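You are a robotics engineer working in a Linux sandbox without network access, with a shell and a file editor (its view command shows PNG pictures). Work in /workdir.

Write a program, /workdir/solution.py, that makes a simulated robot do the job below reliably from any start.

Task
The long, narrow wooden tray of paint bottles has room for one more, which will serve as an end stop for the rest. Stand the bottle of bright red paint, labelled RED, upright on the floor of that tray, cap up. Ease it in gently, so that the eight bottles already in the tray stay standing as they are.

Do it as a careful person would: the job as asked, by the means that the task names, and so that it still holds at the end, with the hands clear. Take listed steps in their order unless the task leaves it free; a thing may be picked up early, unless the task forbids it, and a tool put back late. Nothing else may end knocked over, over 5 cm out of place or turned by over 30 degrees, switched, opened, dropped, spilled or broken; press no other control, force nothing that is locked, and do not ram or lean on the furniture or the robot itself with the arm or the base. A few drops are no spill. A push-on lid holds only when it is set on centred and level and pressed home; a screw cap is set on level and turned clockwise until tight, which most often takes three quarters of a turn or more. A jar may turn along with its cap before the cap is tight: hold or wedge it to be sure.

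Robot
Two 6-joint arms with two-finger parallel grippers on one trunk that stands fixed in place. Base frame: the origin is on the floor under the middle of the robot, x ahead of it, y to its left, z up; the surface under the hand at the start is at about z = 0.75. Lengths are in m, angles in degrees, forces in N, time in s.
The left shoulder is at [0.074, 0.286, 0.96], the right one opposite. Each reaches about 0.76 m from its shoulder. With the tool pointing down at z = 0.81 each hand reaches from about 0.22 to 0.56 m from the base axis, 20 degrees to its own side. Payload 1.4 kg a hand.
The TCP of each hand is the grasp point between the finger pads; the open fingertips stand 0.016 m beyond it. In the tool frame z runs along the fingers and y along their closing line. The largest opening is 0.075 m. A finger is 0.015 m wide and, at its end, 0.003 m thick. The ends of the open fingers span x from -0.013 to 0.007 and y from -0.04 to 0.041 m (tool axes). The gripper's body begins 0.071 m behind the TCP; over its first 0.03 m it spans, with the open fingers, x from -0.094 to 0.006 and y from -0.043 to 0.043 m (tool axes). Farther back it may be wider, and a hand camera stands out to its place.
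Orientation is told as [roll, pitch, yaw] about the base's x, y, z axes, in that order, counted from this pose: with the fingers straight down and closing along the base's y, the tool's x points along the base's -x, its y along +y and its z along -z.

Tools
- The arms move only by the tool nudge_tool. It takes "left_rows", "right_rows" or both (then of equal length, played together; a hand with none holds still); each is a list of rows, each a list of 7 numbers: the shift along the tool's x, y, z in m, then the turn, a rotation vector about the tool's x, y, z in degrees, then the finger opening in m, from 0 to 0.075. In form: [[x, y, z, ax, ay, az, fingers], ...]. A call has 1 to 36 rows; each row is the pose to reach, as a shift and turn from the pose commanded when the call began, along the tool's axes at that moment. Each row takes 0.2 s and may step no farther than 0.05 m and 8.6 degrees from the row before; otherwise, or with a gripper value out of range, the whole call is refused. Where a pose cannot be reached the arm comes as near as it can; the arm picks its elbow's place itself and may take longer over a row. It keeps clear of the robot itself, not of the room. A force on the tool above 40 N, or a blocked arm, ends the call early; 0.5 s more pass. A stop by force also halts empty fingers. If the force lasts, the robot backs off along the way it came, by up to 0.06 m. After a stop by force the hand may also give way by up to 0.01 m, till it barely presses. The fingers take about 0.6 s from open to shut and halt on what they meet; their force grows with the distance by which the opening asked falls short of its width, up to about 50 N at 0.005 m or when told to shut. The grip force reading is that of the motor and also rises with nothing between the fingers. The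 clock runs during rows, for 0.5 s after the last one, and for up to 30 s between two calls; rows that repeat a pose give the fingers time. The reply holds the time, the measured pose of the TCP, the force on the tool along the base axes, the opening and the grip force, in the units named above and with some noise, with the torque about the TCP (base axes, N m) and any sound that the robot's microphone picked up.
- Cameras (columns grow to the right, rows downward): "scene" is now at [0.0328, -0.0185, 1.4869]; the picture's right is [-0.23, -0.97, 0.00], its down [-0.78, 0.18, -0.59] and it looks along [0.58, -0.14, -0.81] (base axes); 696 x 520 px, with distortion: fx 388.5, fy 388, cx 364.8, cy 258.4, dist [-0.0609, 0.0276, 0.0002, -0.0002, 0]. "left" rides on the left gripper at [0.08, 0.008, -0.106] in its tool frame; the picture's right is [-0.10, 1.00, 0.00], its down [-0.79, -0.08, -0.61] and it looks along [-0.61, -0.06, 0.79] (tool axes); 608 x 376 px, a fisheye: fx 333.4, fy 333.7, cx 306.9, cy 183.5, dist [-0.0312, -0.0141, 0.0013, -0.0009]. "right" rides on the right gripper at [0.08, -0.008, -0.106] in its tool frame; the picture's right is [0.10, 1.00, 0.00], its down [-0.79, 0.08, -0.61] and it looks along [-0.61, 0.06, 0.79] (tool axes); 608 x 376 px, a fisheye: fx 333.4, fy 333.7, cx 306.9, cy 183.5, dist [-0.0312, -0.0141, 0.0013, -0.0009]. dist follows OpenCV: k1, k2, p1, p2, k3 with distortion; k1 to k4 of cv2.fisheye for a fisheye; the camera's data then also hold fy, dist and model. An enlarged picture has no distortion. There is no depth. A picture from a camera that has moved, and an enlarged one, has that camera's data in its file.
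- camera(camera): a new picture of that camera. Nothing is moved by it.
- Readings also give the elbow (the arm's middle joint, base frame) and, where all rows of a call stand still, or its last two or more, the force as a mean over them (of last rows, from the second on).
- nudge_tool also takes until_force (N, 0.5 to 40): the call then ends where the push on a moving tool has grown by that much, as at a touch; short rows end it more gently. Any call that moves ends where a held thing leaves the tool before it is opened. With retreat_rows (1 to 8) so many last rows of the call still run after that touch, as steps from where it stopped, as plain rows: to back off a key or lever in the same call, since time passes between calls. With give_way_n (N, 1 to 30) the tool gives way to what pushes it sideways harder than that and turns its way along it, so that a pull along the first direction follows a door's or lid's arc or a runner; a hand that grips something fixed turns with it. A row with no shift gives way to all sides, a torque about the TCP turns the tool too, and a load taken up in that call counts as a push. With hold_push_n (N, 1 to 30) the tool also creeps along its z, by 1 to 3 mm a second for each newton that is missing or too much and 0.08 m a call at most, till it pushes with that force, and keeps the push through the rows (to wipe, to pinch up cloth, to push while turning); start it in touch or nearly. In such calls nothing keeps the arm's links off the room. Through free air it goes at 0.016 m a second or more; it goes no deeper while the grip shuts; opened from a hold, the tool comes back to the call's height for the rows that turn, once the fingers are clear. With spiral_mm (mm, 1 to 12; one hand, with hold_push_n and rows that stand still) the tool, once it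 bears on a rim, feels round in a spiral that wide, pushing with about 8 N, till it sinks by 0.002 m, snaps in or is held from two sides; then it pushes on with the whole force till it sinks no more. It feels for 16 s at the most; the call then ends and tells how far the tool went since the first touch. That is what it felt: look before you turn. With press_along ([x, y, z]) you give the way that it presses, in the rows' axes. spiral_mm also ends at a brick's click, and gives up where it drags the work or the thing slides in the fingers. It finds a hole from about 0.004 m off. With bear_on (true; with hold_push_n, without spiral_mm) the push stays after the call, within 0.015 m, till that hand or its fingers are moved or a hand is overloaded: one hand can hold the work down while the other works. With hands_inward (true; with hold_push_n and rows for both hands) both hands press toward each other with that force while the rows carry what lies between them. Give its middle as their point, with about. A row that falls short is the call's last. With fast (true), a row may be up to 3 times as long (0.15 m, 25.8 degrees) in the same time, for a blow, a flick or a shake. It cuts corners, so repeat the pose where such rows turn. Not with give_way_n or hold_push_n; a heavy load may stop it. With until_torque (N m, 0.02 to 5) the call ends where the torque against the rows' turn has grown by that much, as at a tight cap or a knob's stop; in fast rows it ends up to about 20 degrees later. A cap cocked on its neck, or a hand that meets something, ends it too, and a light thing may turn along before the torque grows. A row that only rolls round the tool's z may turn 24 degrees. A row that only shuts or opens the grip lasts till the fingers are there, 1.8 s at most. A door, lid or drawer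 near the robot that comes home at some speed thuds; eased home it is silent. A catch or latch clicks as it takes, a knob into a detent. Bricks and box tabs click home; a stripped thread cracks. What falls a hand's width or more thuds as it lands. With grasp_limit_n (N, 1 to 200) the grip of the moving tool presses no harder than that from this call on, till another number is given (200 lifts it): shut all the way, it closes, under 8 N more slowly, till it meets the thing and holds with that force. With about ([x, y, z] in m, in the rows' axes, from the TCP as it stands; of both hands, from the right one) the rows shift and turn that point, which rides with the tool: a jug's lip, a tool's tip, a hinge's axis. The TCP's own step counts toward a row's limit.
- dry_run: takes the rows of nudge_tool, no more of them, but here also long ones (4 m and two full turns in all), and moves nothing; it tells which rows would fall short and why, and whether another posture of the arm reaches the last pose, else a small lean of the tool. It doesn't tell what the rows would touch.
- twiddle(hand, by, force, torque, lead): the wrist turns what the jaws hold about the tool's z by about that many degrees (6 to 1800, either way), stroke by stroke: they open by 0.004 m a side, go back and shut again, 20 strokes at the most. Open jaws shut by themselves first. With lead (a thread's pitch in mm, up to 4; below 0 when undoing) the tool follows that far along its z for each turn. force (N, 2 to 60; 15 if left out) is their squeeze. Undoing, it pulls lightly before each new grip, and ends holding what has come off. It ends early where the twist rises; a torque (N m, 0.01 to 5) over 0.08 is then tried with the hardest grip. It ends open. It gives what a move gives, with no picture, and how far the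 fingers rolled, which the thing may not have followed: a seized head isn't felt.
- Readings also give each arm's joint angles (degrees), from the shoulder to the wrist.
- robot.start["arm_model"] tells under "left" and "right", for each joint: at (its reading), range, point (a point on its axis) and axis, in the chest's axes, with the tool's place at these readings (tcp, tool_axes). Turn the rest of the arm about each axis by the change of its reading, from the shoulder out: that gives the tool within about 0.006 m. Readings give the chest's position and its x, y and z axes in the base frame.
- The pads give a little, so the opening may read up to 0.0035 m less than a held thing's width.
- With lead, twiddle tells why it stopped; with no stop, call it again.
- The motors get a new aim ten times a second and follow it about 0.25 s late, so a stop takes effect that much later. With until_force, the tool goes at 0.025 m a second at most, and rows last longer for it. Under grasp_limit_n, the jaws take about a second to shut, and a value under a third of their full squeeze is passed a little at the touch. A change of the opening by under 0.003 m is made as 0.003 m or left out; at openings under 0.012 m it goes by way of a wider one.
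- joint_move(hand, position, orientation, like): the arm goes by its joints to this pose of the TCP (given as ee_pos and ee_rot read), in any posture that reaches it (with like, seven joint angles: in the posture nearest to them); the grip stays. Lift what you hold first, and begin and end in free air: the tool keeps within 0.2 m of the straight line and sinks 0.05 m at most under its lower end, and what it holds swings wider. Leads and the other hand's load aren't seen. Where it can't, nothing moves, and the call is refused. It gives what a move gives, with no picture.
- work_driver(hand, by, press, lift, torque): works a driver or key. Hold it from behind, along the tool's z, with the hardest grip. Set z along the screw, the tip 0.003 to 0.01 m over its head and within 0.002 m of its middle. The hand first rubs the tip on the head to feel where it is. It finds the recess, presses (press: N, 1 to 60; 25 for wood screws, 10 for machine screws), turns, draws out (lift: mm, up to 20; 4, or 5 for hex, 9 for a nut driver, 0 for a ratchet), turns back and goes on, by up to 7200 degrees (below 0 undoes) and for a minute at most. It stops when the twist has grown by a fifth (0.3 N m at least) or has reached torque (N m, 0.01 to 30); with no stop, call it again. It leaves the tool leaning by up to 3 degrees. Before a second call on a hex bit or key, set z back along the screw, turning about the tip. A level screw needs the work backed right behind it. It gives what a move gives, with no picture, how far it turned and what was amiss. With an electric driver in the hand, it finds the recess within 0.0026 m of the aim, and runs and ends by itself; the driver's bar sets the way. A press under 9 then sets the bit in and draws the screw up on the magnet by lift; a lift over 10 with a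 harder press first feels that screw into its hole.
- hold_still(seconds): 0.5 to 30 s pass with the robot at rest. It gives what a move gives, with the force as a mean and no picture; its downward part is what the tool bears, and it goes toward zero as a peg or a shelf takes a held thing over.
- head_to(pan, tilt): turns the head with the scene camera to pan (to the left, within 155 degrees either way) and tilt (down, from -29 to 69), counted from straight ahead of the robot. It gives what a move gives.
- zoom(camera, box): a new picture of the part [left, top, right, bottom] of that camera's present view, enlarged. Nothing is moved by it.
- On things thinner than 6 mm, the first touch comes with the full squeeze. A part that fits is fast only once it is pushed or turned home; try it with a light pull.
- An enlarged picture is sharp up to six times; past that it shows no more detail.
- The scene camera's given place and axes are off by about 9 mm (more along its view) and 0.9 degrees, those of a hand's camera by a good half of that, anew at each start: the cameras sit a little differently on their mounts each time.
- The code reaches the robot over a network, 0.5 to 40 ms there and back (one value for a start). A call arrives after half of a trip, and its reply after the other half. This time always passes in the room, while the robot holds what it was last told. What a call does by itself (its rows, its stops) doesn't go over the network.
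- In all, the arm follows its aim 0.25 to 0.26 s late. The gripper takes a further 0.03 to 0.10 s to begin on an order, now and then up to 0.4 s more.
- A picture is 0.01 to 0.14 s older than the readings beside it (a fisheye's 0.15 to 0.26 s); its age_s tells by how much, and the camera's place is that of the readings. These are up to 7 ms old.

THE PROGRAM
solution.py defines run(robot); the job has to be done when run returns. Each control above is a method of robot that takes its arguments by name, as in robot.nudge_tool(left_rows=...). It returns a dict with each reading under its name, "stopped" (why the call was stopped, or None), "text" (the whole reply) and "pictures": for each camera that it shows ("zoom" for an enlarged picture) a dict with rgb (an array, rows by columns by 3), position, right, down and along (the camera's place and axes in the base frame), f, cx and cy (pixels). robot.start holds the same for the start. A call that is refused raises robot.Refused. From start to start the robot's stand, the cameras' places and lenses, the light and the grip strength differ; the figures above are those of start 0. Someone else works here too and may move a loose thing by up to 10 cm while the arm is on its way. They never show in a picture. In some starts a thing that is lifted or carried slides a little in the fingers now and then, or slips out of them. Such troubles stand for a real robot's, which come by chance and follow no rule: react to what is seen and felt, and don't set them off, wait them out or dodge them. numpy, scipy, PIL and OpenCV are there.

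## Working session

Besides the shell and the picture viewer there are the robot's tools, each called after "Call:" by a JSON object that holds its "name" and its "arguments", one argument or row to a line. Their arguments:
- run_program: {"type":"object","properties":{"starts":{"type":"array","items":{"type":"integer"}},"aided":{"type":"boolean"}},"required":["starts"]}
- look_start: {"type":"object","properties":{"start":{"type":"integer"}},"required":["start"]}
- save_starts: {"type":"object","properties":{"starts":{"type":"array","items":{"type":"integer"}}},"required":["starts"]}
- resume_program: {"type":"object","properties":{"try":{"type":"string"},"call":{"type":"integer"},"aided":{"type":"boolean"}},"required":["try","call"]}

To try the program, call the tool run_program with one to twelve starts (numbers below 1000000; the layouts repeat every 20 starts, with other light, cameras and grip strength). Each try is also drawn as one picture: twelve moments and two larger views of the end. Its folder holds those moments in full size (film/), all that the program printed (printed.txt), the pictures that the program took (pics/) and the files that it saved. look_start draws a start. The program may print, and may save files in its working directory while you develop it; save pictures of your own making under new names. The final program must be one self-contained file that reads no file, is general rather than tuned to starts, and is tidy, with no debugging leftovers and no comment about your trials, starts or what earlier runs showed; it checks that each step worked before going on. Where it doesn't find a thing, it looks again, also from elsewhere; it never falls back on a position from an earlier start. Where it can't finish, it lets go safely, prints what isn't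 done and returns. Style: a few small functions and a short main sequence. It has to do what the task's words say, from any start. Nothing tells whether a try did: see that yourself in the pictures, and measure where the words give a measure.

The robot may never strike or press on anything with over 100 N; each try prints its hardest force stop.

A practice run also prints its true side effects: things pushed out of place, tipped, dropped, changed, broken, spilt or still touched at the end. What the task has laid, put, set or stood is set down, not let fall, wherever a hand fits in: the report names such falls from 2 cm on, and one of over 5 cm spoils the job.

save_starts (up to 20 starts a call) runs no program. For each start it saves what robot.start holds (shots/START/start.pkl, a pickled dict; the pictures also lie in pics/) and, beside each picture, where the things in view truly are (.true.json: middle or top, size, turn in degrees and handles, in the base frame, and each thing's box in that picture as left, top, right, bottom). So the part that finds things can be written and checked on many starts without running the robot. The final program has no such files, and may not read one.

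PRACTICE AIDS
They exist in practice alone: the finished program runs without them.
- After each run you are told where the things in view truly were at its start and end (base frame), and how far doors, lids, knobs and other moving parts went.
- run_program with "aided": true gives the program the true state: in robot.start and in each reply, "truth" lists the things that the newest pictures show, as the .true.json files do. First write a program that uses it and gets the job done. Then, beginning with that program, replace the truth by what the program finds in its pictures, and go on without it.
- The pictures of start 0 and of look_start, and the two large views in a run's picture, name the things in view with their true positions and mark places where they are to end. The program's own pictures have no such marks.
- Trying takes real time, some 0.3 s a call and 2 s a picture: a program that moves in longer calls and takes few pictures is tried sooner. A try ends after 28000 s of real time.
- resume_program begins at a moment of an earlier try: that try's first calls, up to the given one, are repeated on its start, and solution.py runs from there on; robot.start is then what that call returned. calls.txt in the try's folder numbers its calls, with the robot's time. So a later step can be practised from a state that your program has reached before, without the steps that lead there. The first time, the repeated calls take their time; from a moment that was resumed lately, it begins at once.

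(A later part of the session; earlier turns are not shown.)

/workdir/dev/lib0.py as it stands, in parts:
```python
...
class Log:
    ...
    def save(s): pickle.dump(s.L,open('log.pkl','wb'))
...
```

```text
truly, at the start (base frame, m): red paint bottle middle [0.44, -0.359, 0.793], turned 111.0 degrees; bottle tray top [0.495, 0.212, 0.754], turned -135.0 degrees; brown paint flip lid middle [0.416, 0.133, 0.849], turned to -0.0 degrees (shut 0.0, open 150.0); brown paint bottle cap middle [0.416, 0.133, 0.836], turned -135.0 degrees; black paint flip lid middle [0.445, 0.162, 0.849], turned to -0.0 degrees (shut 0.0, open 150.0); brown paint bottle middle [0.416, 0.133, 0.797], turned -135.0 degrees; black paint bottle cap middle [0.445, 0.162, 0.836], turned -135.0 degrees; black paint bottle middle [0.445, 0.162, 0.797], turned -135.0 degrees; white paint flip lid middle [0.474, 0.191, 0.849], turned to -0.0 degrees (shut 0.0, open 150.0); white paint bottle cap middle [0.474, 0.191, 0.836], turned -135.0 degrees; red paint flip lid middle [0.441, -0.359, 0.845], turned to -0.0 degrees (shut 0.0, open 150.0); red paint bottle cap middle [0.44, -0.359, 0.832], turned 111.0 degrees; white paint bottle middle [0.474, 0.191, 0.797], turned -135.0 degrees; butterfly painting middle [0.484, -0.205, 0.758], turned -135.0 degrees; pink paint flip lid middle [0.502, 0.22, 0.849], turned to -0.0 degrees (shut 0.0, open 150.0); pink paint bottle cap middle [0.503, 0.22, 0.836], turned -135.0 degrees
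truly, at the end (base frame, m): red paint bottle middle [0.387, 0.104, 0.797], turned 173.0 degrees; rubber stamp middle [0.191, -0.728, 0.913], turned -125.0 degrees; rose window painting middle [0.344, -0.459, 0.758], turned -138.0 degrees; yellow paint flip lid middle [0.515, -0.432, 0.845], turned to -0.0 degrees (shut 0.0, open 150.0); yellow paint bottle cap middle [0.515, -0.432, 0.832], turned -178.0 degrees; orange-tipped pen cap middle [0.436, -0.397, 0.755], turned 119.0 degrees; orange-tipped pen middle [0.407, -0.349, 0.755], turned 119.0 degrees; short dotting tool middle [0.461, -0.561, 0.754], turned -17.0 degrees; yellow paint bottle middle [0.515, -0.432, 0.793], turned -178.0 degrees; teal paint flip lid middle [0.536, -0.365, 0.845], turned to -0.0 degrees (shut 0.0, open 150.0); teal paint bottle cap middle [0.536, -0.365, 0.832], turned 143.0 degrees; mount-board title card middle [0.088, -0.795, 0.881], turned -139.0 degrees; teal paint bottle middle [0.536, -0.365, 0.793], turned 143.0 degrees; red-tipped pen middle [0.54, -0.513, 0.755], turned 143.0 degrees; ink pad lid middle [0.18, -0.859, 0.894], turned to -0.0 degrees (shut 0.0, open 175.0); ink pad middle [0.18, -0.859, 0.886], turned -135.0 degrees
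truly, parts that move: brown paint flip lid turns from 0 (shut) to 150 (open) degrees: -0 at the start, -0 to -0 on the way, -0 at the end; black paint flip lid turns from 0 (shut) to 150 (open) degrees: -0 at the start, -0 to -0 on the way, -0 at the end; white paint flip lid turns from 0 (shut) to 150 (open) degrees: -0 at the start, -0 to -0 on the way, -0 at the end; red paint flip lid turns from 0 (shut) to 150 (open) degrees: -0 at the start, -0 to -0 on the way, -0 at the end; pink paint flip lid turns from 0 (shut) to 150 (open) degrees: -0 at the start, -0 to -0 on the way, -0 at the end; teal paint flip lid turns from 0 (shut) to 150 (open) degrees: -0 at the start, -0 to -0 on the way, -0 at the end; yellow paint flip lid turns from 0 (shut) to 150 (open) degrees: -0 at the start, -0 to -0 on the way, -0 at the end; purple paint flip lid turns from 0 (shut) to 150 (open) degrees: -0 at the start, -0 to -0 on the way, -0 at the end
The red bottle stands in the tray.

start 316: the program ran to its end; ended at 77 s after 84 calls; force stops 0; side effects: none; picture: runs/029_start316/film.png
truly, at the start (base frame, m): red paint bottle middle [0.476, -0.324, 0.793], turned 111.0 degrees; bottle tray top [0.53, 0.248, 0.754], turned -135.0 degrees; rubber stamp middle [0.226, -0.693, 0.913], turned -125.0 degrees; brown paint flip lid middle [0.451, 0.169, 0.849], turned to -0.0 degrees (shut 0.0, open 150.0); brown paint bottle cap middle [0.451, 0.168, 0.836], turned -135.0 degrees; rose window painting middle [0.379, -0.424, 0.758], turned -138.0 degrees; black paint flip lid middle [0.48, 0.198, 0.849], turned to -0.0 degrees (shut 0.0, open 150.0); black paint bottle cap middle [0.48, 0.197, 0.836], turned -135.0 degrees; brown paint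 bottle middle [0.451, 0.168, 0.797], turned -135.0 degrees; red paint flip lid middle [0.476, -0.323, 0.845], turned to -0.0 degrees (shut 0.0, open 150.0); red paint bottle cap middle [0.476, -0.324, 0.832], turned 111.0 degrees; white paint flip lid middle [0.509, 0.227, 0.849], turned to -0.0 degrees (shut 0.0, open 150.0); black paint bottle middle [0.48, 0.197, 0.797], turned -135.0 degrees; white paint bottle cap middle [0.509, 0.226, 0.836], turned -135.0 degrees; mount-board title card middle [0.124, -0.76, 0.881], turned -139.0 degrees; yellow paint flip lid middle [0.55, -0.396, 0.845], turned to -0.0 degrees (shut 0.0, open 150.0)
truly, at the end (base frame, m): red paint bottle middle [0.419, 0.138, 0.797], turned 164.0 degrees; rubber stamp middle [0.226, -0.693, 0.913], turned -125.0 degrees; rose window painting middle [0.379, -0.424, 0.758], turned -138.0 degrees; mount-board title card middle [0.124, -0.76, 0.881], turned -139.0 degrees; yellow paint flip lid middle [0.55, -0.396, 0.845], turned to -0.0 degrees (shut 0.0, open 150.0); orange-tipped pen middle [0.434, -0.317, 0.755], turned 125.0 degrees; orange-tipped pen cap middle [0.468, -0.362, 0.755], turned 125.0 degrees; short dotting tool middle [0.496, -0.526, 0.754], turned -17.0 degrees; yellow paint bottle cap middle [0.55, -0.397, 0.832], turned -178.0 degrees; ink pad lid middle [0.216, -0.823, 0.894], turned to -0.0 degrees (shut 0.0, open 175.0); ink pad middle [0.216, -0.824, 0.886], turned -135.0 degrees; yellow paint bottle middle [0.55, -0.397, 0.793], turned -178.0 degrees; card drawer middle [0.179, -0.767, 0.771], slid to 0.0 (shut 0.0, open 0.24); teal paint flip lid middle [0.572, -0.33, 0.845], turned to -0.0 degrees (shut 0.0, open 150.0); teal paint bottle cap middle [0.572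, -0.33, 0.832], turned 143.0 degrees; white paint flip lid middle [0.509, 0.227, 0.849], turned to -0.0 degrees (shut 0.0, open 150.0)
truly, parts that move: brown paint flip lid turns from 0 (shut) to 150 (open) degrees: -0 at the start, -0 to -0 on the way, -0 at the end; black paint flip lid turns from 0 (shut) to 150 (open) degrees: -0 at the start, -0 to -0 on the way, -0 at the end; red paint flip lid turns from 0 (shut) to 150 (open) degrees: -0 at the start, -0 to -0 on the way, -0 at the end; white paint flip lid turns from 0 (shut) to 150 (open) degrees: -0 at the start, -0 to -0 on the way, -0 at the end; yellow paint flip lid turns from 0 (shut) to 150 (open) degrees: -0 at the start, -0 to -0 on the way, -0 at the end; ink pad lid turns from 0 (shut) to 175 (open) degrees: -0 at the start, -0 to -0 on the way, -0 at the end; teal paint flip lid turns from 0 (shut) to 150 (open) degrees: -0 at the start, -0 to -0 on the way, -0 at the end; card drawer slides from 0 (shut) to 240 (open) mm: 0 at the start, 0 to 0 on the way, 0 at the end
The red bottle stands in the tray.

start 317: the program ran to its end; ended at 108 s after 121 calls; force stops 0; side effects: none; picture: runs/029_start317/film.png
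truly, at the start (base frame, m): red paint bottle middle [0.476, -0.253, 0.793], turned 111.0 degrees; bottle tray top [0.53, 0.318, 0.754], turned -135.0 degrees; brown paint flip lid middle [0.451, 0.239, 0.849], turned to -0.0 degrees (shut 0.0, open 150.0); brown paint bottle cap middle [0.451, 0.239, 0.836], turned -135.0 degrees; rubber stamp middle [0.226, -0.622, 0.913], turned -125.0 degrees; black paint flip lid middle [0.48, 0.268, 0.849], turned to -0.0 degrees (shut 0.0, open 150.0); black paint bottle cap middle [0.48, 0.268, 0.836], turned -135.0 degrees; brown paint bottle middle [0.451, 0.239, 0.797], turned -135.0 degrees; white paint flip lid middle [0.509, 0.297, 0.849], turned to -0.0 degrees (shut 0.0, open 150.0); white paint bottle cap middle [0.509, 0.297, 0.836], turned -135.0 degrees; black paint bottle middle [0.48, 0.268, 0.797], turned -135.0 degrees; white paint bottle middle [0.509, 0.297, 0.797], turned -135.0 degrees; pink paint flip lid middle [0.538, 0.326, 0.849], turned to -0.0 degrees (shut 0.0, open 150.0); rose window painting middle [0.379, -0.353, 0.758], turned -138.0 degrees; pink paint bottle cap middle [0.538, 0.326, 0.836], turned -135.0 degrees; pink paint bottle middle [0.538, 0.326, 0.797], turned -135.0 degrees
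truly, at the end (base frame, m): red paint bottle middle [0.421, 0.212, 0.797], turned 165.0 degrees; rubber stamp middle [0.226, -0.622, 0.913], turned -125.0 degrees; mount-board title card middle [0.124, -0.689, 0.881], turned -139.0 degrees; ink pad lid middle [0.215, -0.753, 0.894], turned to -0.0 degrees (shut 0.0, open 175.0); ink pad middle [0.216, -0.753, 0.886], turned -135.0 degrees; rose window painting middle [0.379, -0.353, 0.758], turned -138.0 degrees; card drawer middle [0.179, -0.697, 0.771], slid to 0.0 (shut 0.0, open 0.24); black paint flip lid middle [0.48, 0.268, 0.849], turned to -0.0 degrees (shut 0.0, open 150.0); brown paint flip lid middle [0.451, 0.239, 0.849], turned to -0.0 degrees (shut 0.0, open 150.0); short dotting tool middle [0.496, -0.455, 0.754], turned -17.0 degrees; red paint flip lid middle [0.421, 0.212, 0.849], turned to -0.0 degrees (shut 0.0, open 150.0); white paint flip lid middle [0.509, 0.297, 0.849], turned to -0.0 degrees (shut 0.0, open 150.0); black paint bottle cap middle [0.48, 0.268, 0.836], turned -135.0 degrees; brown paint bottle cap middle [0.451, 0.239, 0.836], turned -135.0 degrees; red paint bottle cap middle [0.421, 0.212, 0.836], turned 165.0 degrees; white paint bottle cap middle [0.509, 0.297, 0.836], turned -135.0 degrees
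truly, parts that move: brown paint flip lid turns from 0 (shut) to 150 (open) degrees: -0 at the start, -0 to -0 on the way, -0 at the end; black paint flip lid turns from 0 (shut) to 150 (open) degrees: -0 at the start, -0 to -0 on the way, -0 at the end; white paint flip lid turns from 0 (shut) to 150 (open) degrees: -0 at the start, -0 to -0 on the way, -0 at the end; pink paint flip lid turns from 0 (shut) to 150 (open) degrees: -0 at the start, -0 to -0 on the way, -0 at the end; red paint flip lid turns from 0 (shut) to 150 (open) degrees: -0 at the start, -0 to -0 on the way, -0 at the end; ink pad lid turns from 0 (shut) to 175 (open) degrees: -0 at the start, -0 to -0 on the way, -0 at the end; yellow paint flip lid turns from 0 (shut) to 150 (open) degrees: -0 at the start, -0 to -0 on the way, -0 at the end; card drawer slides from 0 (shut) to 240 (open) mm: 0 at the start, 0 to 0 on the way, 0 at the end
Attempt 1: the bottle has slid down in the fingers
The red bottle stands in the tray.

start 318: the program ran to its end; ended at 75 s after 85 calls; force stops 0; side effects: none; picture: runs/029_start318/film.png
truly, at the start (base frame, m): red paint bottle middle [0.476, -0.324, 0.793], turned 111.0 degrees; bottle tray top [0.53, 0.247, 0.754], turned -135.0 degrees; rubber stamp middle [0.226, -0.693, 0.913], turned -125.0 degrees; brown paint flip lid middle [0.451, 0.169, 0.849], turned to -0.0 degrees (shut 0.0, open 150.0); brown paint bottle cap middle [0.451, 0.168, 0.836], turned -135.0 degrees; rose window painting middle [0.379, -0.424, 0.758], turned -138.0 degrees; black paint flip lid middle [0.48, 0.198, 0.849], turned to -0.0 degrees (shut 0.0, open 150.0); black paint bottle cap middle [0.48, 0.197, 0.836], turned -135.0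 degrees; brown paint bottle middle [0.451, 0.168, 0.797], turned -135.0 degrees; short dotting tool middle [0.496, -0.526, 0.754], turned -17.0 degrees; white paint flip lid middle [0.509, 0.227, 0.849], turned to -0.0 degrees (shut 0.0, open 150.0); black paint bottle middle [0.48, 0.197, 0.797], turned -135.0 degrees; white paint bottle cap middle [0.509, 0.226, 0.836], turned -135.0 degrees; white paint bottle middle [0.509, 0.226, 0.797], turned -135.0 degrees; red paint flip lid middle [0.476, -0.324, 0.845], turned to -0.0 degrees (shut 0.0, open 150.0); pink paint flip lid middle [0.538, 0.256, 0.849], turned to -0.0 degrees (shut 0.0, open 150.0)
truly, at the end (base frame, m): red paint bottle middle [0.42, 0.136, 0.797], turned 164.0 degrees; rubber stamp middle [0.226, -0.693, 0.913], turned -125.0 degrees; rose window painting middle [0.379, -0.424, 0.758], turned -138.0 degrees; mount-board title card middle [0.124, -0.76, 0.881], turned -139.0 degrees; yellow paint flip lid middle [0.55, -0.396, 0.845], turned to -0.0 degrees (shut 0.0, open 150.0); orange-tipped pen middle [0.435, -0.317, 0.755], turned 124.0 degrees; short dotting tool middle [0.496, -0.526, 0.754], turned -17.0 degrees; orange-tipped pen cap middle [0.468, -0.362, 0.755], turned 124.0 degrees; yellow paint bottle cap middle [0.55, -0.397, 0.832], turned -178.0 degrees; ink pad lid middle [0.215, -0.823, 0.894], turned to -0.0 degrees (shut 0.0, open 175.0); ink pad middle [0.216, -0.824, 0.886], turned -135.0 degrees; card drawer middle [0.179, -0.767, 0.771], slid to 0.0 (shut 0.0, open 0.24); yellow paint bottle middle [0.55, -0.397, 0.793], turned -178.0 degrees; teal paint flip lid middle [0.571, -0.33, 0.845], turned to -0.0 degrees (shut 0.0, open 150.0); white paint flip lid middle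 [0.509, 0.227, 0.849], turned to -0.0 degrees (shut 0.0, open 150.0); black paint flip lid middle [0.48, 0.198, 0.849], turned to -0.0 degrees (shut 0.0, open 150.0)
truly, parts that move: brown paint flip lid turns from 0 (shut) to 150 (open) degrees: -0 at the start, -0 to -0 on the way, -0 at the end; black paint flip lid turns from 0 (shut) to 150 (open) degrees: -0 at the start, -0 to -0 on the way, -0 at the end; white paint flip lid turns from 0 (shut) to 150 (open) degrees: -0 at the start, -0 to -0 on the way, -0 at the end; red paint flip lid turns from 0 (shut) to 150 (open) degrees: -0 at the start, -0 to -0 on the way, -0 at the end; pink paint flip lid turns from 0 (shut) to 150 (open) degrees: -0 at the start, -0 to -0 on the way, -0 at the end; yellow paint flip lid turns from 0 (shut) to 150 (open) degrees: -0 at the start, -0 to -0 on the way, -0 at the end; ink pad lid turns from 0 (shut) to 175 (open) degrees: -0 at the start, -0 to -0 on the way, -0 at the end; card drawer slides from 0 (shut) to 240 (open) mm: 0 at the start, 0 to 0 on the way, 0 at the end
The red bottle stands in the tray.

start 319: the program ran to its end; ended at 73 s after 77 calls; force stops 0; side effects: none; picture: runs/029_start319/film.png
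truly, at the start (base frame, m): red paint bottle middle [0.476, -0.253, 0.793], turned 111.0 degrees; bottle tray top [0.53, 0.318, 0.754], turned -135.0 degrees; rubber stamp middle [0.226, -0.622, 0.913], turned -125.0 degrees; brown paint flip lid middle [0.451, 0.239, 0.849], turned to -0.0 degrees (shut 0.0, open 150.0); brown paint bottle cap middle [0.451, 0.239, 0.836], turned -135.0 degrees; rose window painting middle [0.379, -0.353, 0.758], turned -138.0 degrees; black paint flip lid middle [0.48, 0.268, 0.849], turned to -0.0 degrees (shut 0.0, open 150.0); black paint bottle cap middle [0.48, 0.268, 0.836], turned -135.0 degrees; brown paint bottle middle [0.451, 0.239, 0.797], turned -135.0 degrees; mount-board title card middle [0.124, -0.689, 0.881], turned -139.0 degrees; white paint flip lid middle [0.509, 0.297, 0.849], turned to -0.0 degrees (shut 0.0, open 150.0); white paint bottle cap middle [0.509, 0.297, 0.836], turned -135.0 degrees; black paint bottle middle [0.48, 0.268, 0.797], turned -135.0 degrees; short dotting tool middle [0.496, -0.455, 0.754], turned -17.0 degrees; red paint flip lid middle [0.476, -0.253, 0.845], turned to -0.0 degrees (shut 0.0, open 150.0); ink pad lid middle [0.215, -0.753, 0.894], turned to -0.0 degrees (shut 0.0, open 175.0)
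truly, at the end (base frame, m): red paint bottle middle [0.413, 0.205, 0.797], turned 158.0 degrees; rubber stamp middle [0.226, -0.622, 0.913], turned -125.0 degrees; mount-board title card middle [0.124, -0.689, 0.881], turned -139.0 degrees; ink pad lid middle [0.215, -0.753, 0.894], turned to -0.0 degrees (shut 0.0, open 175.0); ink pad middle [0.216, -0.753, 0.886], turned -135.0 degrees; rose window painting middle [0.379, -0.353, 0.758], turned -138.0 degrees; card drawer middle [0.179, -0.697, 0.771], slid to 0.0 (shut 0.0, open 0.24); brown paint flip lid middle [0.451, 0.239, 0.849], turned to -0.0 degrees (shut 0.0, open 150.0); black paint flip lid middle [0.48, 0.268, 0.849], turned to -0.0 degrees (shut 0.0, open 150.0); red paint flip lid middle [0.413, 0.206, 0.849], turned to -0.0 degrees (shut 0.0, open 150.0); white paint flip lid middle [0.509, 0.297, 0.849], turned to -0.0 degrees (shut 0.0, open 150.0); brown paint bottle cap middle [0.451, 0.239, 0.836], turned -135.0 degrees; black paint bottle cap middle [0.48, 0.268, 0.836], turned -135.0 degrees; red paint bottle cap middle [0.413, 0.205, 0.836], turned 158.0 degrees; white paint bottle cap middle [0.509, 0.297, 0.836], turned -135.0 degrees; short dotting tool middle [0.496, -0.455, 0.754], turned -17.0 degrees
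truly, parts that move: brown paint flip lid turns from 0 (shut) to 150 (open) degrees: -0 at the start, -0 to -0 on the way, -0 at the end; black paint flip lid turns from 0 (shut) to 150 (open) degrees: -0 at the start, -0 to -0 on the way, -0 at the end; white paint flip lid turns from 0 (shut) to 150 (open) degrees: -0 at the start, -0 to -0 on the way, -0 at the end; red paint flip lid turns from 0 (shut) to 150 (open) degrees: -0 at the start, -0 to -0 on the way, -0 at the end; ink pad lid turns from 0 (shut) to 175 (open) degrees: -0 at the start, -0 to -0 on the way, -0 at the end; yellow paint flip lid turns from 0 (shut) to 150 (open) degrees: -0 at the start, -0 to -0 on the way, -0 at the end; card drawer slides from 0 (shut) to 240 (open) mm: 0 at the start, 0 to 0 on the way, 0 at the end; pink paint flip lid turns from 0 (shut) to 150 (open) degrees: -0 at the start, -0 to -0 on the way, -0 at the end
The red bottle stands in the tray.

start 320: the program ran to its end; ended at 74 s after 83 calls; force stops 0; side effects: none; picture: runs/029_start320/film.png
truly, at the start (base frame, m): red paint bottle middle [0.44, -0.359, 0.793], turned 111.0 degrees; bottle tray top [0.495, 0.212, 0.754], turned -135.0 degrees; brown paint flip lid middle [0.416, 0.133, 0.849], turned to -0.0 degrees (shut 0.0, open 150.0); brown paint bottle cap middle [0.416, 0.133, 0.836], turned -135.0 degrees; black paint flip lid middle [0.445, 0.162, 0.849], turned to -0.0 degrees (shut 0.0, open 150.0); brown paint bottle middle [0.416, 0.133, 0.797], turned -135.0 degrees; black paint bottle cap middle [0.445, 0.162, 0.836], turned -135.0 degrees; black paint bottle middle [0.445, 0.162, 0.797], turned -135.0 degrees; white paint flip lid middle [0.474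, 0.191, 0.849], turned to -0.0 degrees (shut 0.0, open 150.0); white paint bottle cap middle [0.474, 0.191, 0.836], turned -135.0 degrees; rubber stamp middle [0.191, -0.728, 0.913], turned -125.0 degrees; white paint bottle middle [0.474, 0.191, 0.797], turned -135.0 degrees; rose window painting middle [0.344, -0.459, 0.758], turned -138.0 degrees; pink paint flip lid middle [0.502, 0.22, 0.849], turned to -0.0 degrees (shut 0.0, open 150.0); pink paint bottle cap middle [0.503, 0.22, 0.836], turned -135.0 degrees; pink paint bottle middle [0.503, 0.22, 0.797], turned -135.0 degrees
truly, at the end (base frame, m): red paint bottle middle [0.383, 0.101, 0.797], turned 170.0 degrees; rubber stamp middle [0.191, -0.728, 0.913], turned -125.0 degrees; rose window painting middle [0.344, -0.459, 0.758], turned -138.0 degrees; yellow paint flip lid middle [0.515, -0.432, 0.845], turned to -0.0 degrees (shut 0.0, open 150.0); yellow paint bottle cap middle [0.515, -0.432, 0.832], turned -178.0 degrees; orange-tipped pen cap middle [0.435, -0.397, 0.755], turned 119.0 degrees; orange-tipped pen middle [0.407, -0.349, 0.755], turned 119.0 degrees; short dotting tool middle [0.461, -0.561, 0.754], turned -17.0 degrees; mount-board title card middle [0.088, -0.795, 0.881], turned -139.0 degrees; yellow paint bottle middle [0.515, -0.432, 0.793], turned -178.0 degrees; teal paint flip lid middle [0.536, -0.365, 0.845], turned to -0.0 degrees (shut 0.0, open 150.0); teal paint bottle cap middle [0.536, -0.365, 0.832], turned 143.0 degrees; ink pad lid middle [0.18, -0.859, 0.894], turned to -0.0 degrees (shut 0.0, open 175.0); ink pad middle [0.18, -0.859, 0.886], turned -135.0 degrees; red-tipped pen middle [0.54, -0.513, 0.755], turned 143.0 degrees; teal paint bottle middle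 [0.536, -0.365, 0.793], turned 143.0 degrees
truly, parts that move: brown paint flip lid turns from 0 (shut) to 150 (open) degrees: -0 at the start, -0 to -0 on the way, -0 at the end; black paint flip lid turns from 0 (shut) to 150 (open) degrees: -0 at the start, -0 to -0 on the way, -0 at the end; white paint flip lid turns from 0 (shut) to 150 (open) degrees: -0 at the start, -0 to -0 on the way, -0 at the end; pink paint flip lid turns from 0 (shut) to 150 (open) degrees: -0 at the start, -0 to -0 on the way, -0 at the end; red paint flip lid turns from 0 (shut) to 150 (open) degrees: -0 at the start, -0 to -0 on the way, -0 at the end; yellow paint flip lid turns from 0 (shut) to 150 (open) degrees: -0 at the start, -0 to -0 on the way, -0 at the end; teal paint flip lid turns from 0 (shut) to 150 (open) degrees: -0 at the start, -0 to -0 on the way, -0 at the end; ink pad lid turns from 0 (shut) to 175 (open) degrees: -0 at the start, -0 to -0 on the way, -0 at the end
The red bottle stands in the tray.

start 321: the program ran to its end; ended at 74 s after 81 calls; force stops 0; side effects: none; picture: runs/029_start321/film.png
truly, at the start (base frame, m): red paint bottle middle [0.476, -0.324, 0.793], turned 111.0 degrees; bottle tray top [0.53, 0.247, 0.754], turned -135.0 degrees; brown paint flip lid middle [0.451, 0.169, 0.849], turned to -0.0 degrees (shut 0.0, open 150.0); brown paint bottle cap middle [0.451, 0.168, 0.836], turned -135.0 degrees; rubber stamp middle [0.226, -0.693, 0.913], turned -125.0 degrees; black paint flip lid middle [0.48, 0.198, 0.849], turned to -0.0 degrees (shut 0.0, open 150.0); black paint bottle cap middle [0.48, 0.197, 0.836], turned -135.0 degrees; brown paint bottle middle [0.451, 0.168, 0.797], turned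 -135.0 degrees; rose window painting middle [0.379, -0.424, 0.758], turned -138.0 degrees; white paint flip lid middle [0.509, 0.227, 0.849], turned to -0.0 degrees (shut 0.0, open 150.0); black paint bottle middle [0.48, 0.197, 0.797], turned -135.0 degrees; white paint bottle cap middle [0.509, 0.226, 0.836], turned -135.0 degrees; white paint bottle middle [0.509, 0.226, 0.797], turned -135.0 degrees; pink paint flip lid middle [0.538, 0.256, 0.849], turned to -0.0 degrees (shut 0.0, open 150.0); pink paint bottle cap middle [0.538, 0.255, 0.836], turned -135.0 degrees; red paint flip lid middle [0.476, -0.324, 0.845], turned to -0.0 degrees (shut 0.0, open 150.0)
truly, at the end (base frame, m): red paint bottle middle [0.417, 0.139, 0.797], turned 167.0 degrees; rubber stamp middle [0.226, -0.693, 0.913], turned -125.0 degrees; rose window painting middle [0.379, -0.424, 0.758], turned -138.0 degrees; mount-board title card middle [0.124, -0.76, 0.881], turned -139.0 degrees; ink pad lid middle [0.215, -0.823, 0.894], turned to -0.0 degrees (shut 0.0, open 175.0); short dotting tool middle [0.496, -0.526, 0.754], turned -17.0 degrees; ink pad middle [0.216, -0.824, 0.886], turned -135.0 degrees; yellow paint flip lid middle [0.55, -0.396, 0.845], turned to -0.0 degrees (shut 0.0, open 150.0); orange-tipped pen cap middle [0.469, -0.362, 0.755], turned 121.0 degrees; orange-tipped pen middle [0.439, -0.315, 0.755], turned 121.0 degrees; yellow paint bottle cap middle [0.55, -0.397, 0.832], turned -178.0 degrees; card drawer middle [0.179, -0.767, 0.771], slid to 0.0 (shut 0.0, open 0.24); white paint flip lid middle [0.509, 0.227, 0.849], turned to -0.0 degrees (shut 0.0, open 150.0); black paint flip lid middle [0.48, 0.198, 0.849], turned to -0.0 degrees (shut 0.0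, open 150.0); yellow paint bottle middle [0.55, -0.397, 0.793], turned -178.0 degrees; pink paint flip lid middle [0.538, 0.256, 0.849], turned to -0.0 degrees (shut 0.0, open 150.0)
truly, parts that move: brown paint flip lid turns from 0 (shut) to 150 (open) degrees: -0 at the start, -0 to -0 on the way, -0 at the end; black paint flip lid turns from 0 (shut) to 150 (open) degrees: -0 at the start, -0 to -0 on the way, -0 at the end; white paint flip lid turns from 0 (shut) to 150 (open) degrees: -0 at the start, -0 to -0 on the way, -0 at the end; pink paint flip lid turns from 0 (shut) to 150 (open) degrees: -0 at the start, -0 to -0 on the way, -0 at the end; red paint flip lid turns from 0 (shut) to 150 (open) degrees: -0 at the start, -0 to -0 on the way, -0 at the end; yellow paint flip lid turns from 0 (shut) to 150 (open) degrees: -0 at the start, -0 to -0 on the way, -0 at the end; ink pad lid turns from 0 (shut) to 175 (open) degrees: -0 at the start, -0 to -0 on the way, -0 at the end; card drawer slides from 0 (shut) to 240 (open) mm: 0 at the start, 0 to 0 on the way, 0 at the end
The red bottle stands in the tray.

start 322: the program ran to its end; ended at 80 s after 85 calls; force stops 0; side effects: none; picture: runs/029_start322/film.png
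truly, at the start (base frame, m): red paint bottle middle [0.476, -0.253, 0.793], turned 111.0 degrees; bottle tray top [0.53, 0.318, 0.754], turned -135.0 degrees; brown paint flip lid middle [0.451, 0.239, 0.849], turned to -0.0 degrees (shut 0.0, open 150.0); brown paint bottle cap middle [0.451, 0.239, 0.836], turned -135.0 degrees; black paint flip lid middle [0.48, 0.268, 0.849], turned to -0.0 degrees (shut 0.0, open 150.0); black paint bottle cap middle [0.48, 0.268, 0.836], turned -135.0 degrees; brown paint bottle middle [0.451, 0.239, 0.797], turned -135.0 degrees; rubber stamp middle [0.226, -0.622, 0.913], turned -125.0 degrees; black paint bottle middle [0.48, 0.268, 0.797], turned -135.0 degrees; white paint flip lid middle [0.509, 0.297, 0.849], turned to -0.0 degrees (shut 0.0, open 150.0); white paint bottle cap middle [0.509, 0.297, 0.836], turned -135.0 degrees; white paint bottle middle [0.509, 0.297, 0.797], turned -135.0 degrees; pink paint flip lid middle [0.538, 0.326, 0.849], turned to -0.0 degrees (shut 0.0, open 150.0); pink paint bottle cap middle [0.538, 0.326, 0.836], turned -135.0 degrees; rose window painting middle [0.379, -0.353, 0.758], turned -138.0 degrees; pink paint bottle middle [0.538, 0.326, 0.797], turned -135.0 degrees
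truly, at the end (base frame, m): red paint bottle middle [0.416, 0.206, 0.797], turned 161.0 degrees; rubber stamp middle [0.226, -0.622, 0.913], turned -125.0 degrees; mount-board title card middle [0.124, -0.689, 0.881], turned -139.0 degrees; ink pad lid middle [0.215, -0.753, 0.894], turned to -0.0 degrees (shut 0.0, open 175.0); ink pad middle [0.216, -0.753, 0.886], turned -135.0 degrees; rose window painting middle [0.379, -0.353, 0.758], turned -138.0 degrees; card drawer middle [0.179, -0.697, 0.771], slid to 0.0 (shut 0.0, open 0.24); brown paint flip lid middle [0.451, 0.239, 0.849], turned to -0.0 degrees (shut 0.0, open 150.0); black paint flip lid middle [0.48, 0.268, 0.849], turned to -0.0 degrees (shut 0.0, open 150.0); red paint flip lid middle [0.416, 0.206, 0.849], turned to -0.0 degrees (shut 0.0, open 150.0); white paint flip lid middle [0.509, 0.297, 0.849], turned to -0.0 degrees (shut 0.0, open 150.0); brown paint bottle cap middle [0.451, 0.239, 0.836], turned -135.0 degrees; black paint bottle cap middle [0.48, 0.268, 0.836], turned -135.0 degrees; red paint bottle cap middle [0.416, 0.206, 0.836], turned 161.0 degrees; white paint bottle cap middle [0.509, 0.297, 0.836], turned -135.0 degrees; pink paint flip lid middle [0.538, 0.326, 0.849], turned to -0.0 degrees (shut 0.0, open 150.0)
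truly, parts that move: brown paint flip lid turns from 0 (shut) to 150 (open) degrees: -0 at the start, -0 to -0 on the way, -0 at the end; black paint flip lid turns from 0 (shut) to 150 (open) degrees: -0 at the start, -0 to -0 on the way, -0 at the end; white paint flip lid turns from 0 (shut) to 150 (open) degrees: -0 at the start, -0 to -0 on the way, -0 at the end; pink paint flip lid turns from 0 (shut) to 150 (open) degrees: -0 at the start, -0 to -0 on the way, -0 at the end; red paint flip lid turns from 0 (shut) to 150 (open) degrees: -0 at the start, -0 to -0 on the way, -0 at the end; ink pad lid turns from 0 (shut) to 175 (open) degrees: -0 at the start, -0 to -0 on the way, -0 at the end; yellow paint flip lid turns from 0 (shut) to 150 (open) degrees: -0 at the start, -0 to -0 on the way, -0 at the end; card drawer slides from 0 (shut) to 240 (open) mm: 0 at the start, 0 to 0 on the way, 0 at the end
The red bottle stands in the tray.

start 323: the program ran to its end; ended at 72 s after 78 calls; force stops 0; side effects: none; picture: runs/029_start323/film.png
truly, at the start (base frame, m): red paint bottle middle [0.44, -0.359, 0.793], turned 111.0 degrees; bottle tray top [0.495, 0.212, 0.754], turned -135.0 degrees; brown paint flip lid middle [0.416, 0.133, 0.849], turned to -0.0 degrees (shut 0.0, open 150.0); brown paint bottle cap middle [0.416, 0.133, 0.836], turned -135.0 degrees; rose window painting middle [0.344, -0.459, 0.758], turned -138.0 degrees; rubber stamp middle [0.191, -0.728, 0.913], turned -125.0 degrees; black paint flip lid middle [0.445, 0.162, 0.849], turned to -0.0 degrees (shut 0.0, open 150.0); black paint bottle cap middle [0.445, 0.162, 0.836], turned -135.0 degrees; brown paint bottle middle [0.416, 0.133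, 0.797], turned -135.0 degrees; red paint flip lid middle [0.441, -0.359, 0.845], turned to -0.0 degrees (shut 0.0, open 150.0); white paint flip lid middle [0.474, 0.191, 0.849], turned to -0.0 degrees (shut 0.0, open 150.0); red paint bottle cap middle [0.44, -0.359, 0.832], turned 111.0 degrees; white paint bottle cap middle [0.474, 0.191, 0.836], turned -135.0 degrees; black paint bottle middle [0.445, 0.162, 0.797], turned -135.0 degrees; orange-tipped pen cap middle [0.436, -0.397, 0.755], turned 119.0 degrees; short dotting tool middle [0.461, -0.561, 0.754], turned -17.0 degrees
truly, at the end (base frame, m): red paint bottle middle [0.385, 0.102, 0.797], turned 173.0 degrees; rubber stamp middle [0.191, -0.728, 0.913], turned -125.0 degrees; rose window painting middle [0.344, -0.459, 0.758], turned -138.0 degrees; yellow paint flip lid middle [0.515, -0.432, 0.845], turned to -0.0 degrees (shut 0.0, open 150.0); yellow paint bottle cap middle [0.515, -0.432, 0.832], turned -178.0 degrees; orange-tipped pen cap middle [0.436, -0.397, 0.755], turned 119.0 degrees; orange-tipped pen middle [0.407, -0.349, 0.755], turned 119.0 degrees; short dotting tool middle [0.461, -0.561, 0.754], turned -17.0 degrees; teal paint flip lid middle [0.536, -0.365, 0.845], turned to -0.0 degrees (shut 0.0, open 150.0); yellow paint bottle middle [0.515, -0.432, 0.793], turned -178.0 degrees; teal paint bottle cap middle [0.536, -0.365, 0.832], turned 143.0 degrees; mount-board title card middle [0.088, -0.795, 0.881], turned -139.0 degrees; teal paint bottle middle [0.536, -0.365, 0.793], turned 143.0 degrees; red-tipped pen middle [0.54, -0.513, 0.755], turned 143.0 degrees; ink pad lid middle [0.18, -0.859, 0.894], turned to -0.0 degrees (shut 0.0, open 175.0); ink pad middle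 [0.18, -0.859, 0.886], turned -135.0 degrees
truly, parts that move: brown paint flip lid turns from 0 (shut) to 150 (open) degrees: -0 at the start, -0 to -0 on the way, -0 at the end; black paint flip lid turns from 0 (shut) to 150 (open) degrees: -0 at the start, -0 to -0 on the way, -0 at the end; red paint flip lid turns from 0 (shut) to 150 (open) degrees: -0 at the start, -0 to -0 on the way, -0 at the end; white paint flip lid turns from 0 (shut) to 150 (open) degrees: -0 at the start, -0 to -0 on the way, -0 at the end; yellow paint flip lid turns from 0 (shut) to 150 (open) degrees: -0 at the start, -0 to -0 on the way, -0 at the end; teal paint flip lid turns from 0 (shut) to 150 (open) degrees: -0 at the start, -0 to -0 on the way, -0 at the end; pink paint flip lid turns from 0 (shut) to 150 (open) degrees: -0 at the start, -0 to -0 on the way, -0 at the end; purple paint flip lid turns from 0 (shut) to 150 (open) degrees: -0 at the start, -0 to -0 on the way, -0 at the end
The red bottle stands in the tray.
```

```bash
cd /workdir; cmp solution.py runs/029_start323/solution.py && cmp solution.py final_v12.py && echo same
python3 - <<'E'
import glob,json,numpy as np,cv2
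from PIL import Image
ims=[]
for d in sorted(glob.glob('/workdir/runs/029_start*')):
    z=sorted(glob.glob(d+'/pics/*_zoom.png'))
    im=np.array(Image.open(z[-2]).convert('RGB')); h,w=im.shape[:2]
    im=cv2.resize(im[int(.08*h):int(.95*h),int(.15*w):int(.85*w)],(380,354),interpolation=cv2.INTER_AREA)
    cv2.putText(im,d[-3:],(5,22),0,.7,(255,255,255),2); ims.append(im)
Image.fromarray(np.vstack([np.hstack(ims[i:i+4]) for i in (0,4,8)])).save('/workdir/pics/end029.png')
E
grep -n "#" solution.py | cut -c1-130 | head -40
```

```text
same
17:# A paint bottle: radii, and heights over its foot.
21:LABEL, BODY, CAP = (0.015, 0.031), (0.039, 0.062), (0.079, 0.095)  # bands of one colour
22:# The tray: outer half sizes, wall, and heights over the table.
25:# A finger in the tool frame, y counted from its pad: three points on its back, two on its pad.
29:SHOULDER = np.array([0.06, -0.3, 0.0])  # the upright axis that the right arm swings about
30:NEAREST = 0.28  # the hand keeps this far from that axis, or the arm would fold onto itself
31:DOWN = np.diag([-1.0, 1.0, -1.0])  # the tool's axes when the fingers point straight down
33:# Leaning forward, the hand reaches farther and its camera sees the bottle whole: degrees by distance from that axis.
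35:GRIP_HEIGHT = 0.05  # over the foot
36:BODY_GRIP, CAP_GRIP = 0.064, 0.088  # the highest grips that still hold the body, and the cap
37:CARRY, HOP = 0.038, 0.035  # the foot's height over the table, and the way between two looks
38:IN_SIGHT = 0.125  # with so little of the way left, the tray's free end is in the picture of the hand's camera
39:TRAVEL = 0.98  # a height at which the hands pass over everything on the table
42:ANY, RED, DARK = 0, 1, 2  # what lies on the inner side of an outline
49:# ---------------------------------------------------------------- geometry
106:# ---------------------------------------------------------------- pictures
171:# ---------------------------------------------------------------- fitting outlines
172:# An outline is an array with one row per sample: point, tangent, outward direction, kind.
292:# ---------------------------------------------------------------- finding the red bottle
353:# ---------------------------------------------------------------- finding the tray
354:# The tray's frame lies on the table under the middle of its free end; x runs along the row.
356:Tray = namedtuple("Tray", "pose row")  # row: how far along x each bottle stands
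461:# ---------------------------------------------------------------- the arms
474:        self.mount = ORIGIN  # what the camera's given place is off by, in the tool frame
475:        self.load = None  # the held bottle in the tool frame
476:        self.lean = None  # the fingers' lean at which they took it
550:# ---------------------------------------------------------------- looking
628:# ---------------------------------------------------------------- the steps of the job
663:    outward = 0.15 * max(rise, 0)  # a rising hand is drawn inward by the joints' friction
```

View /workdir/pics/end029.png

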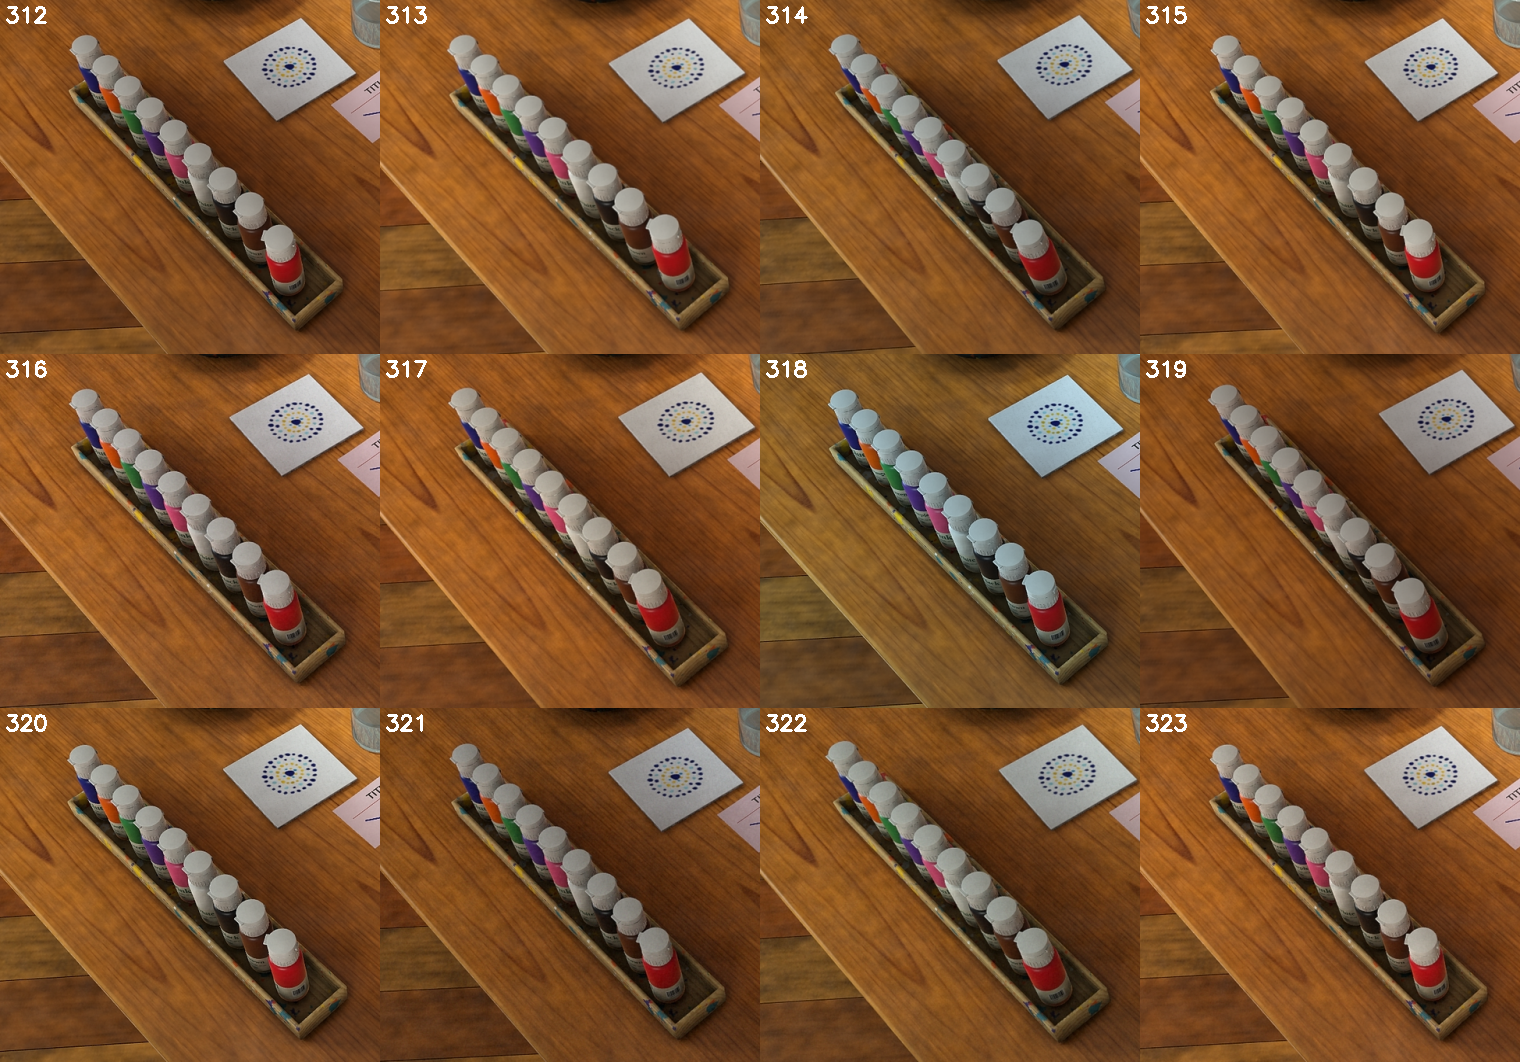

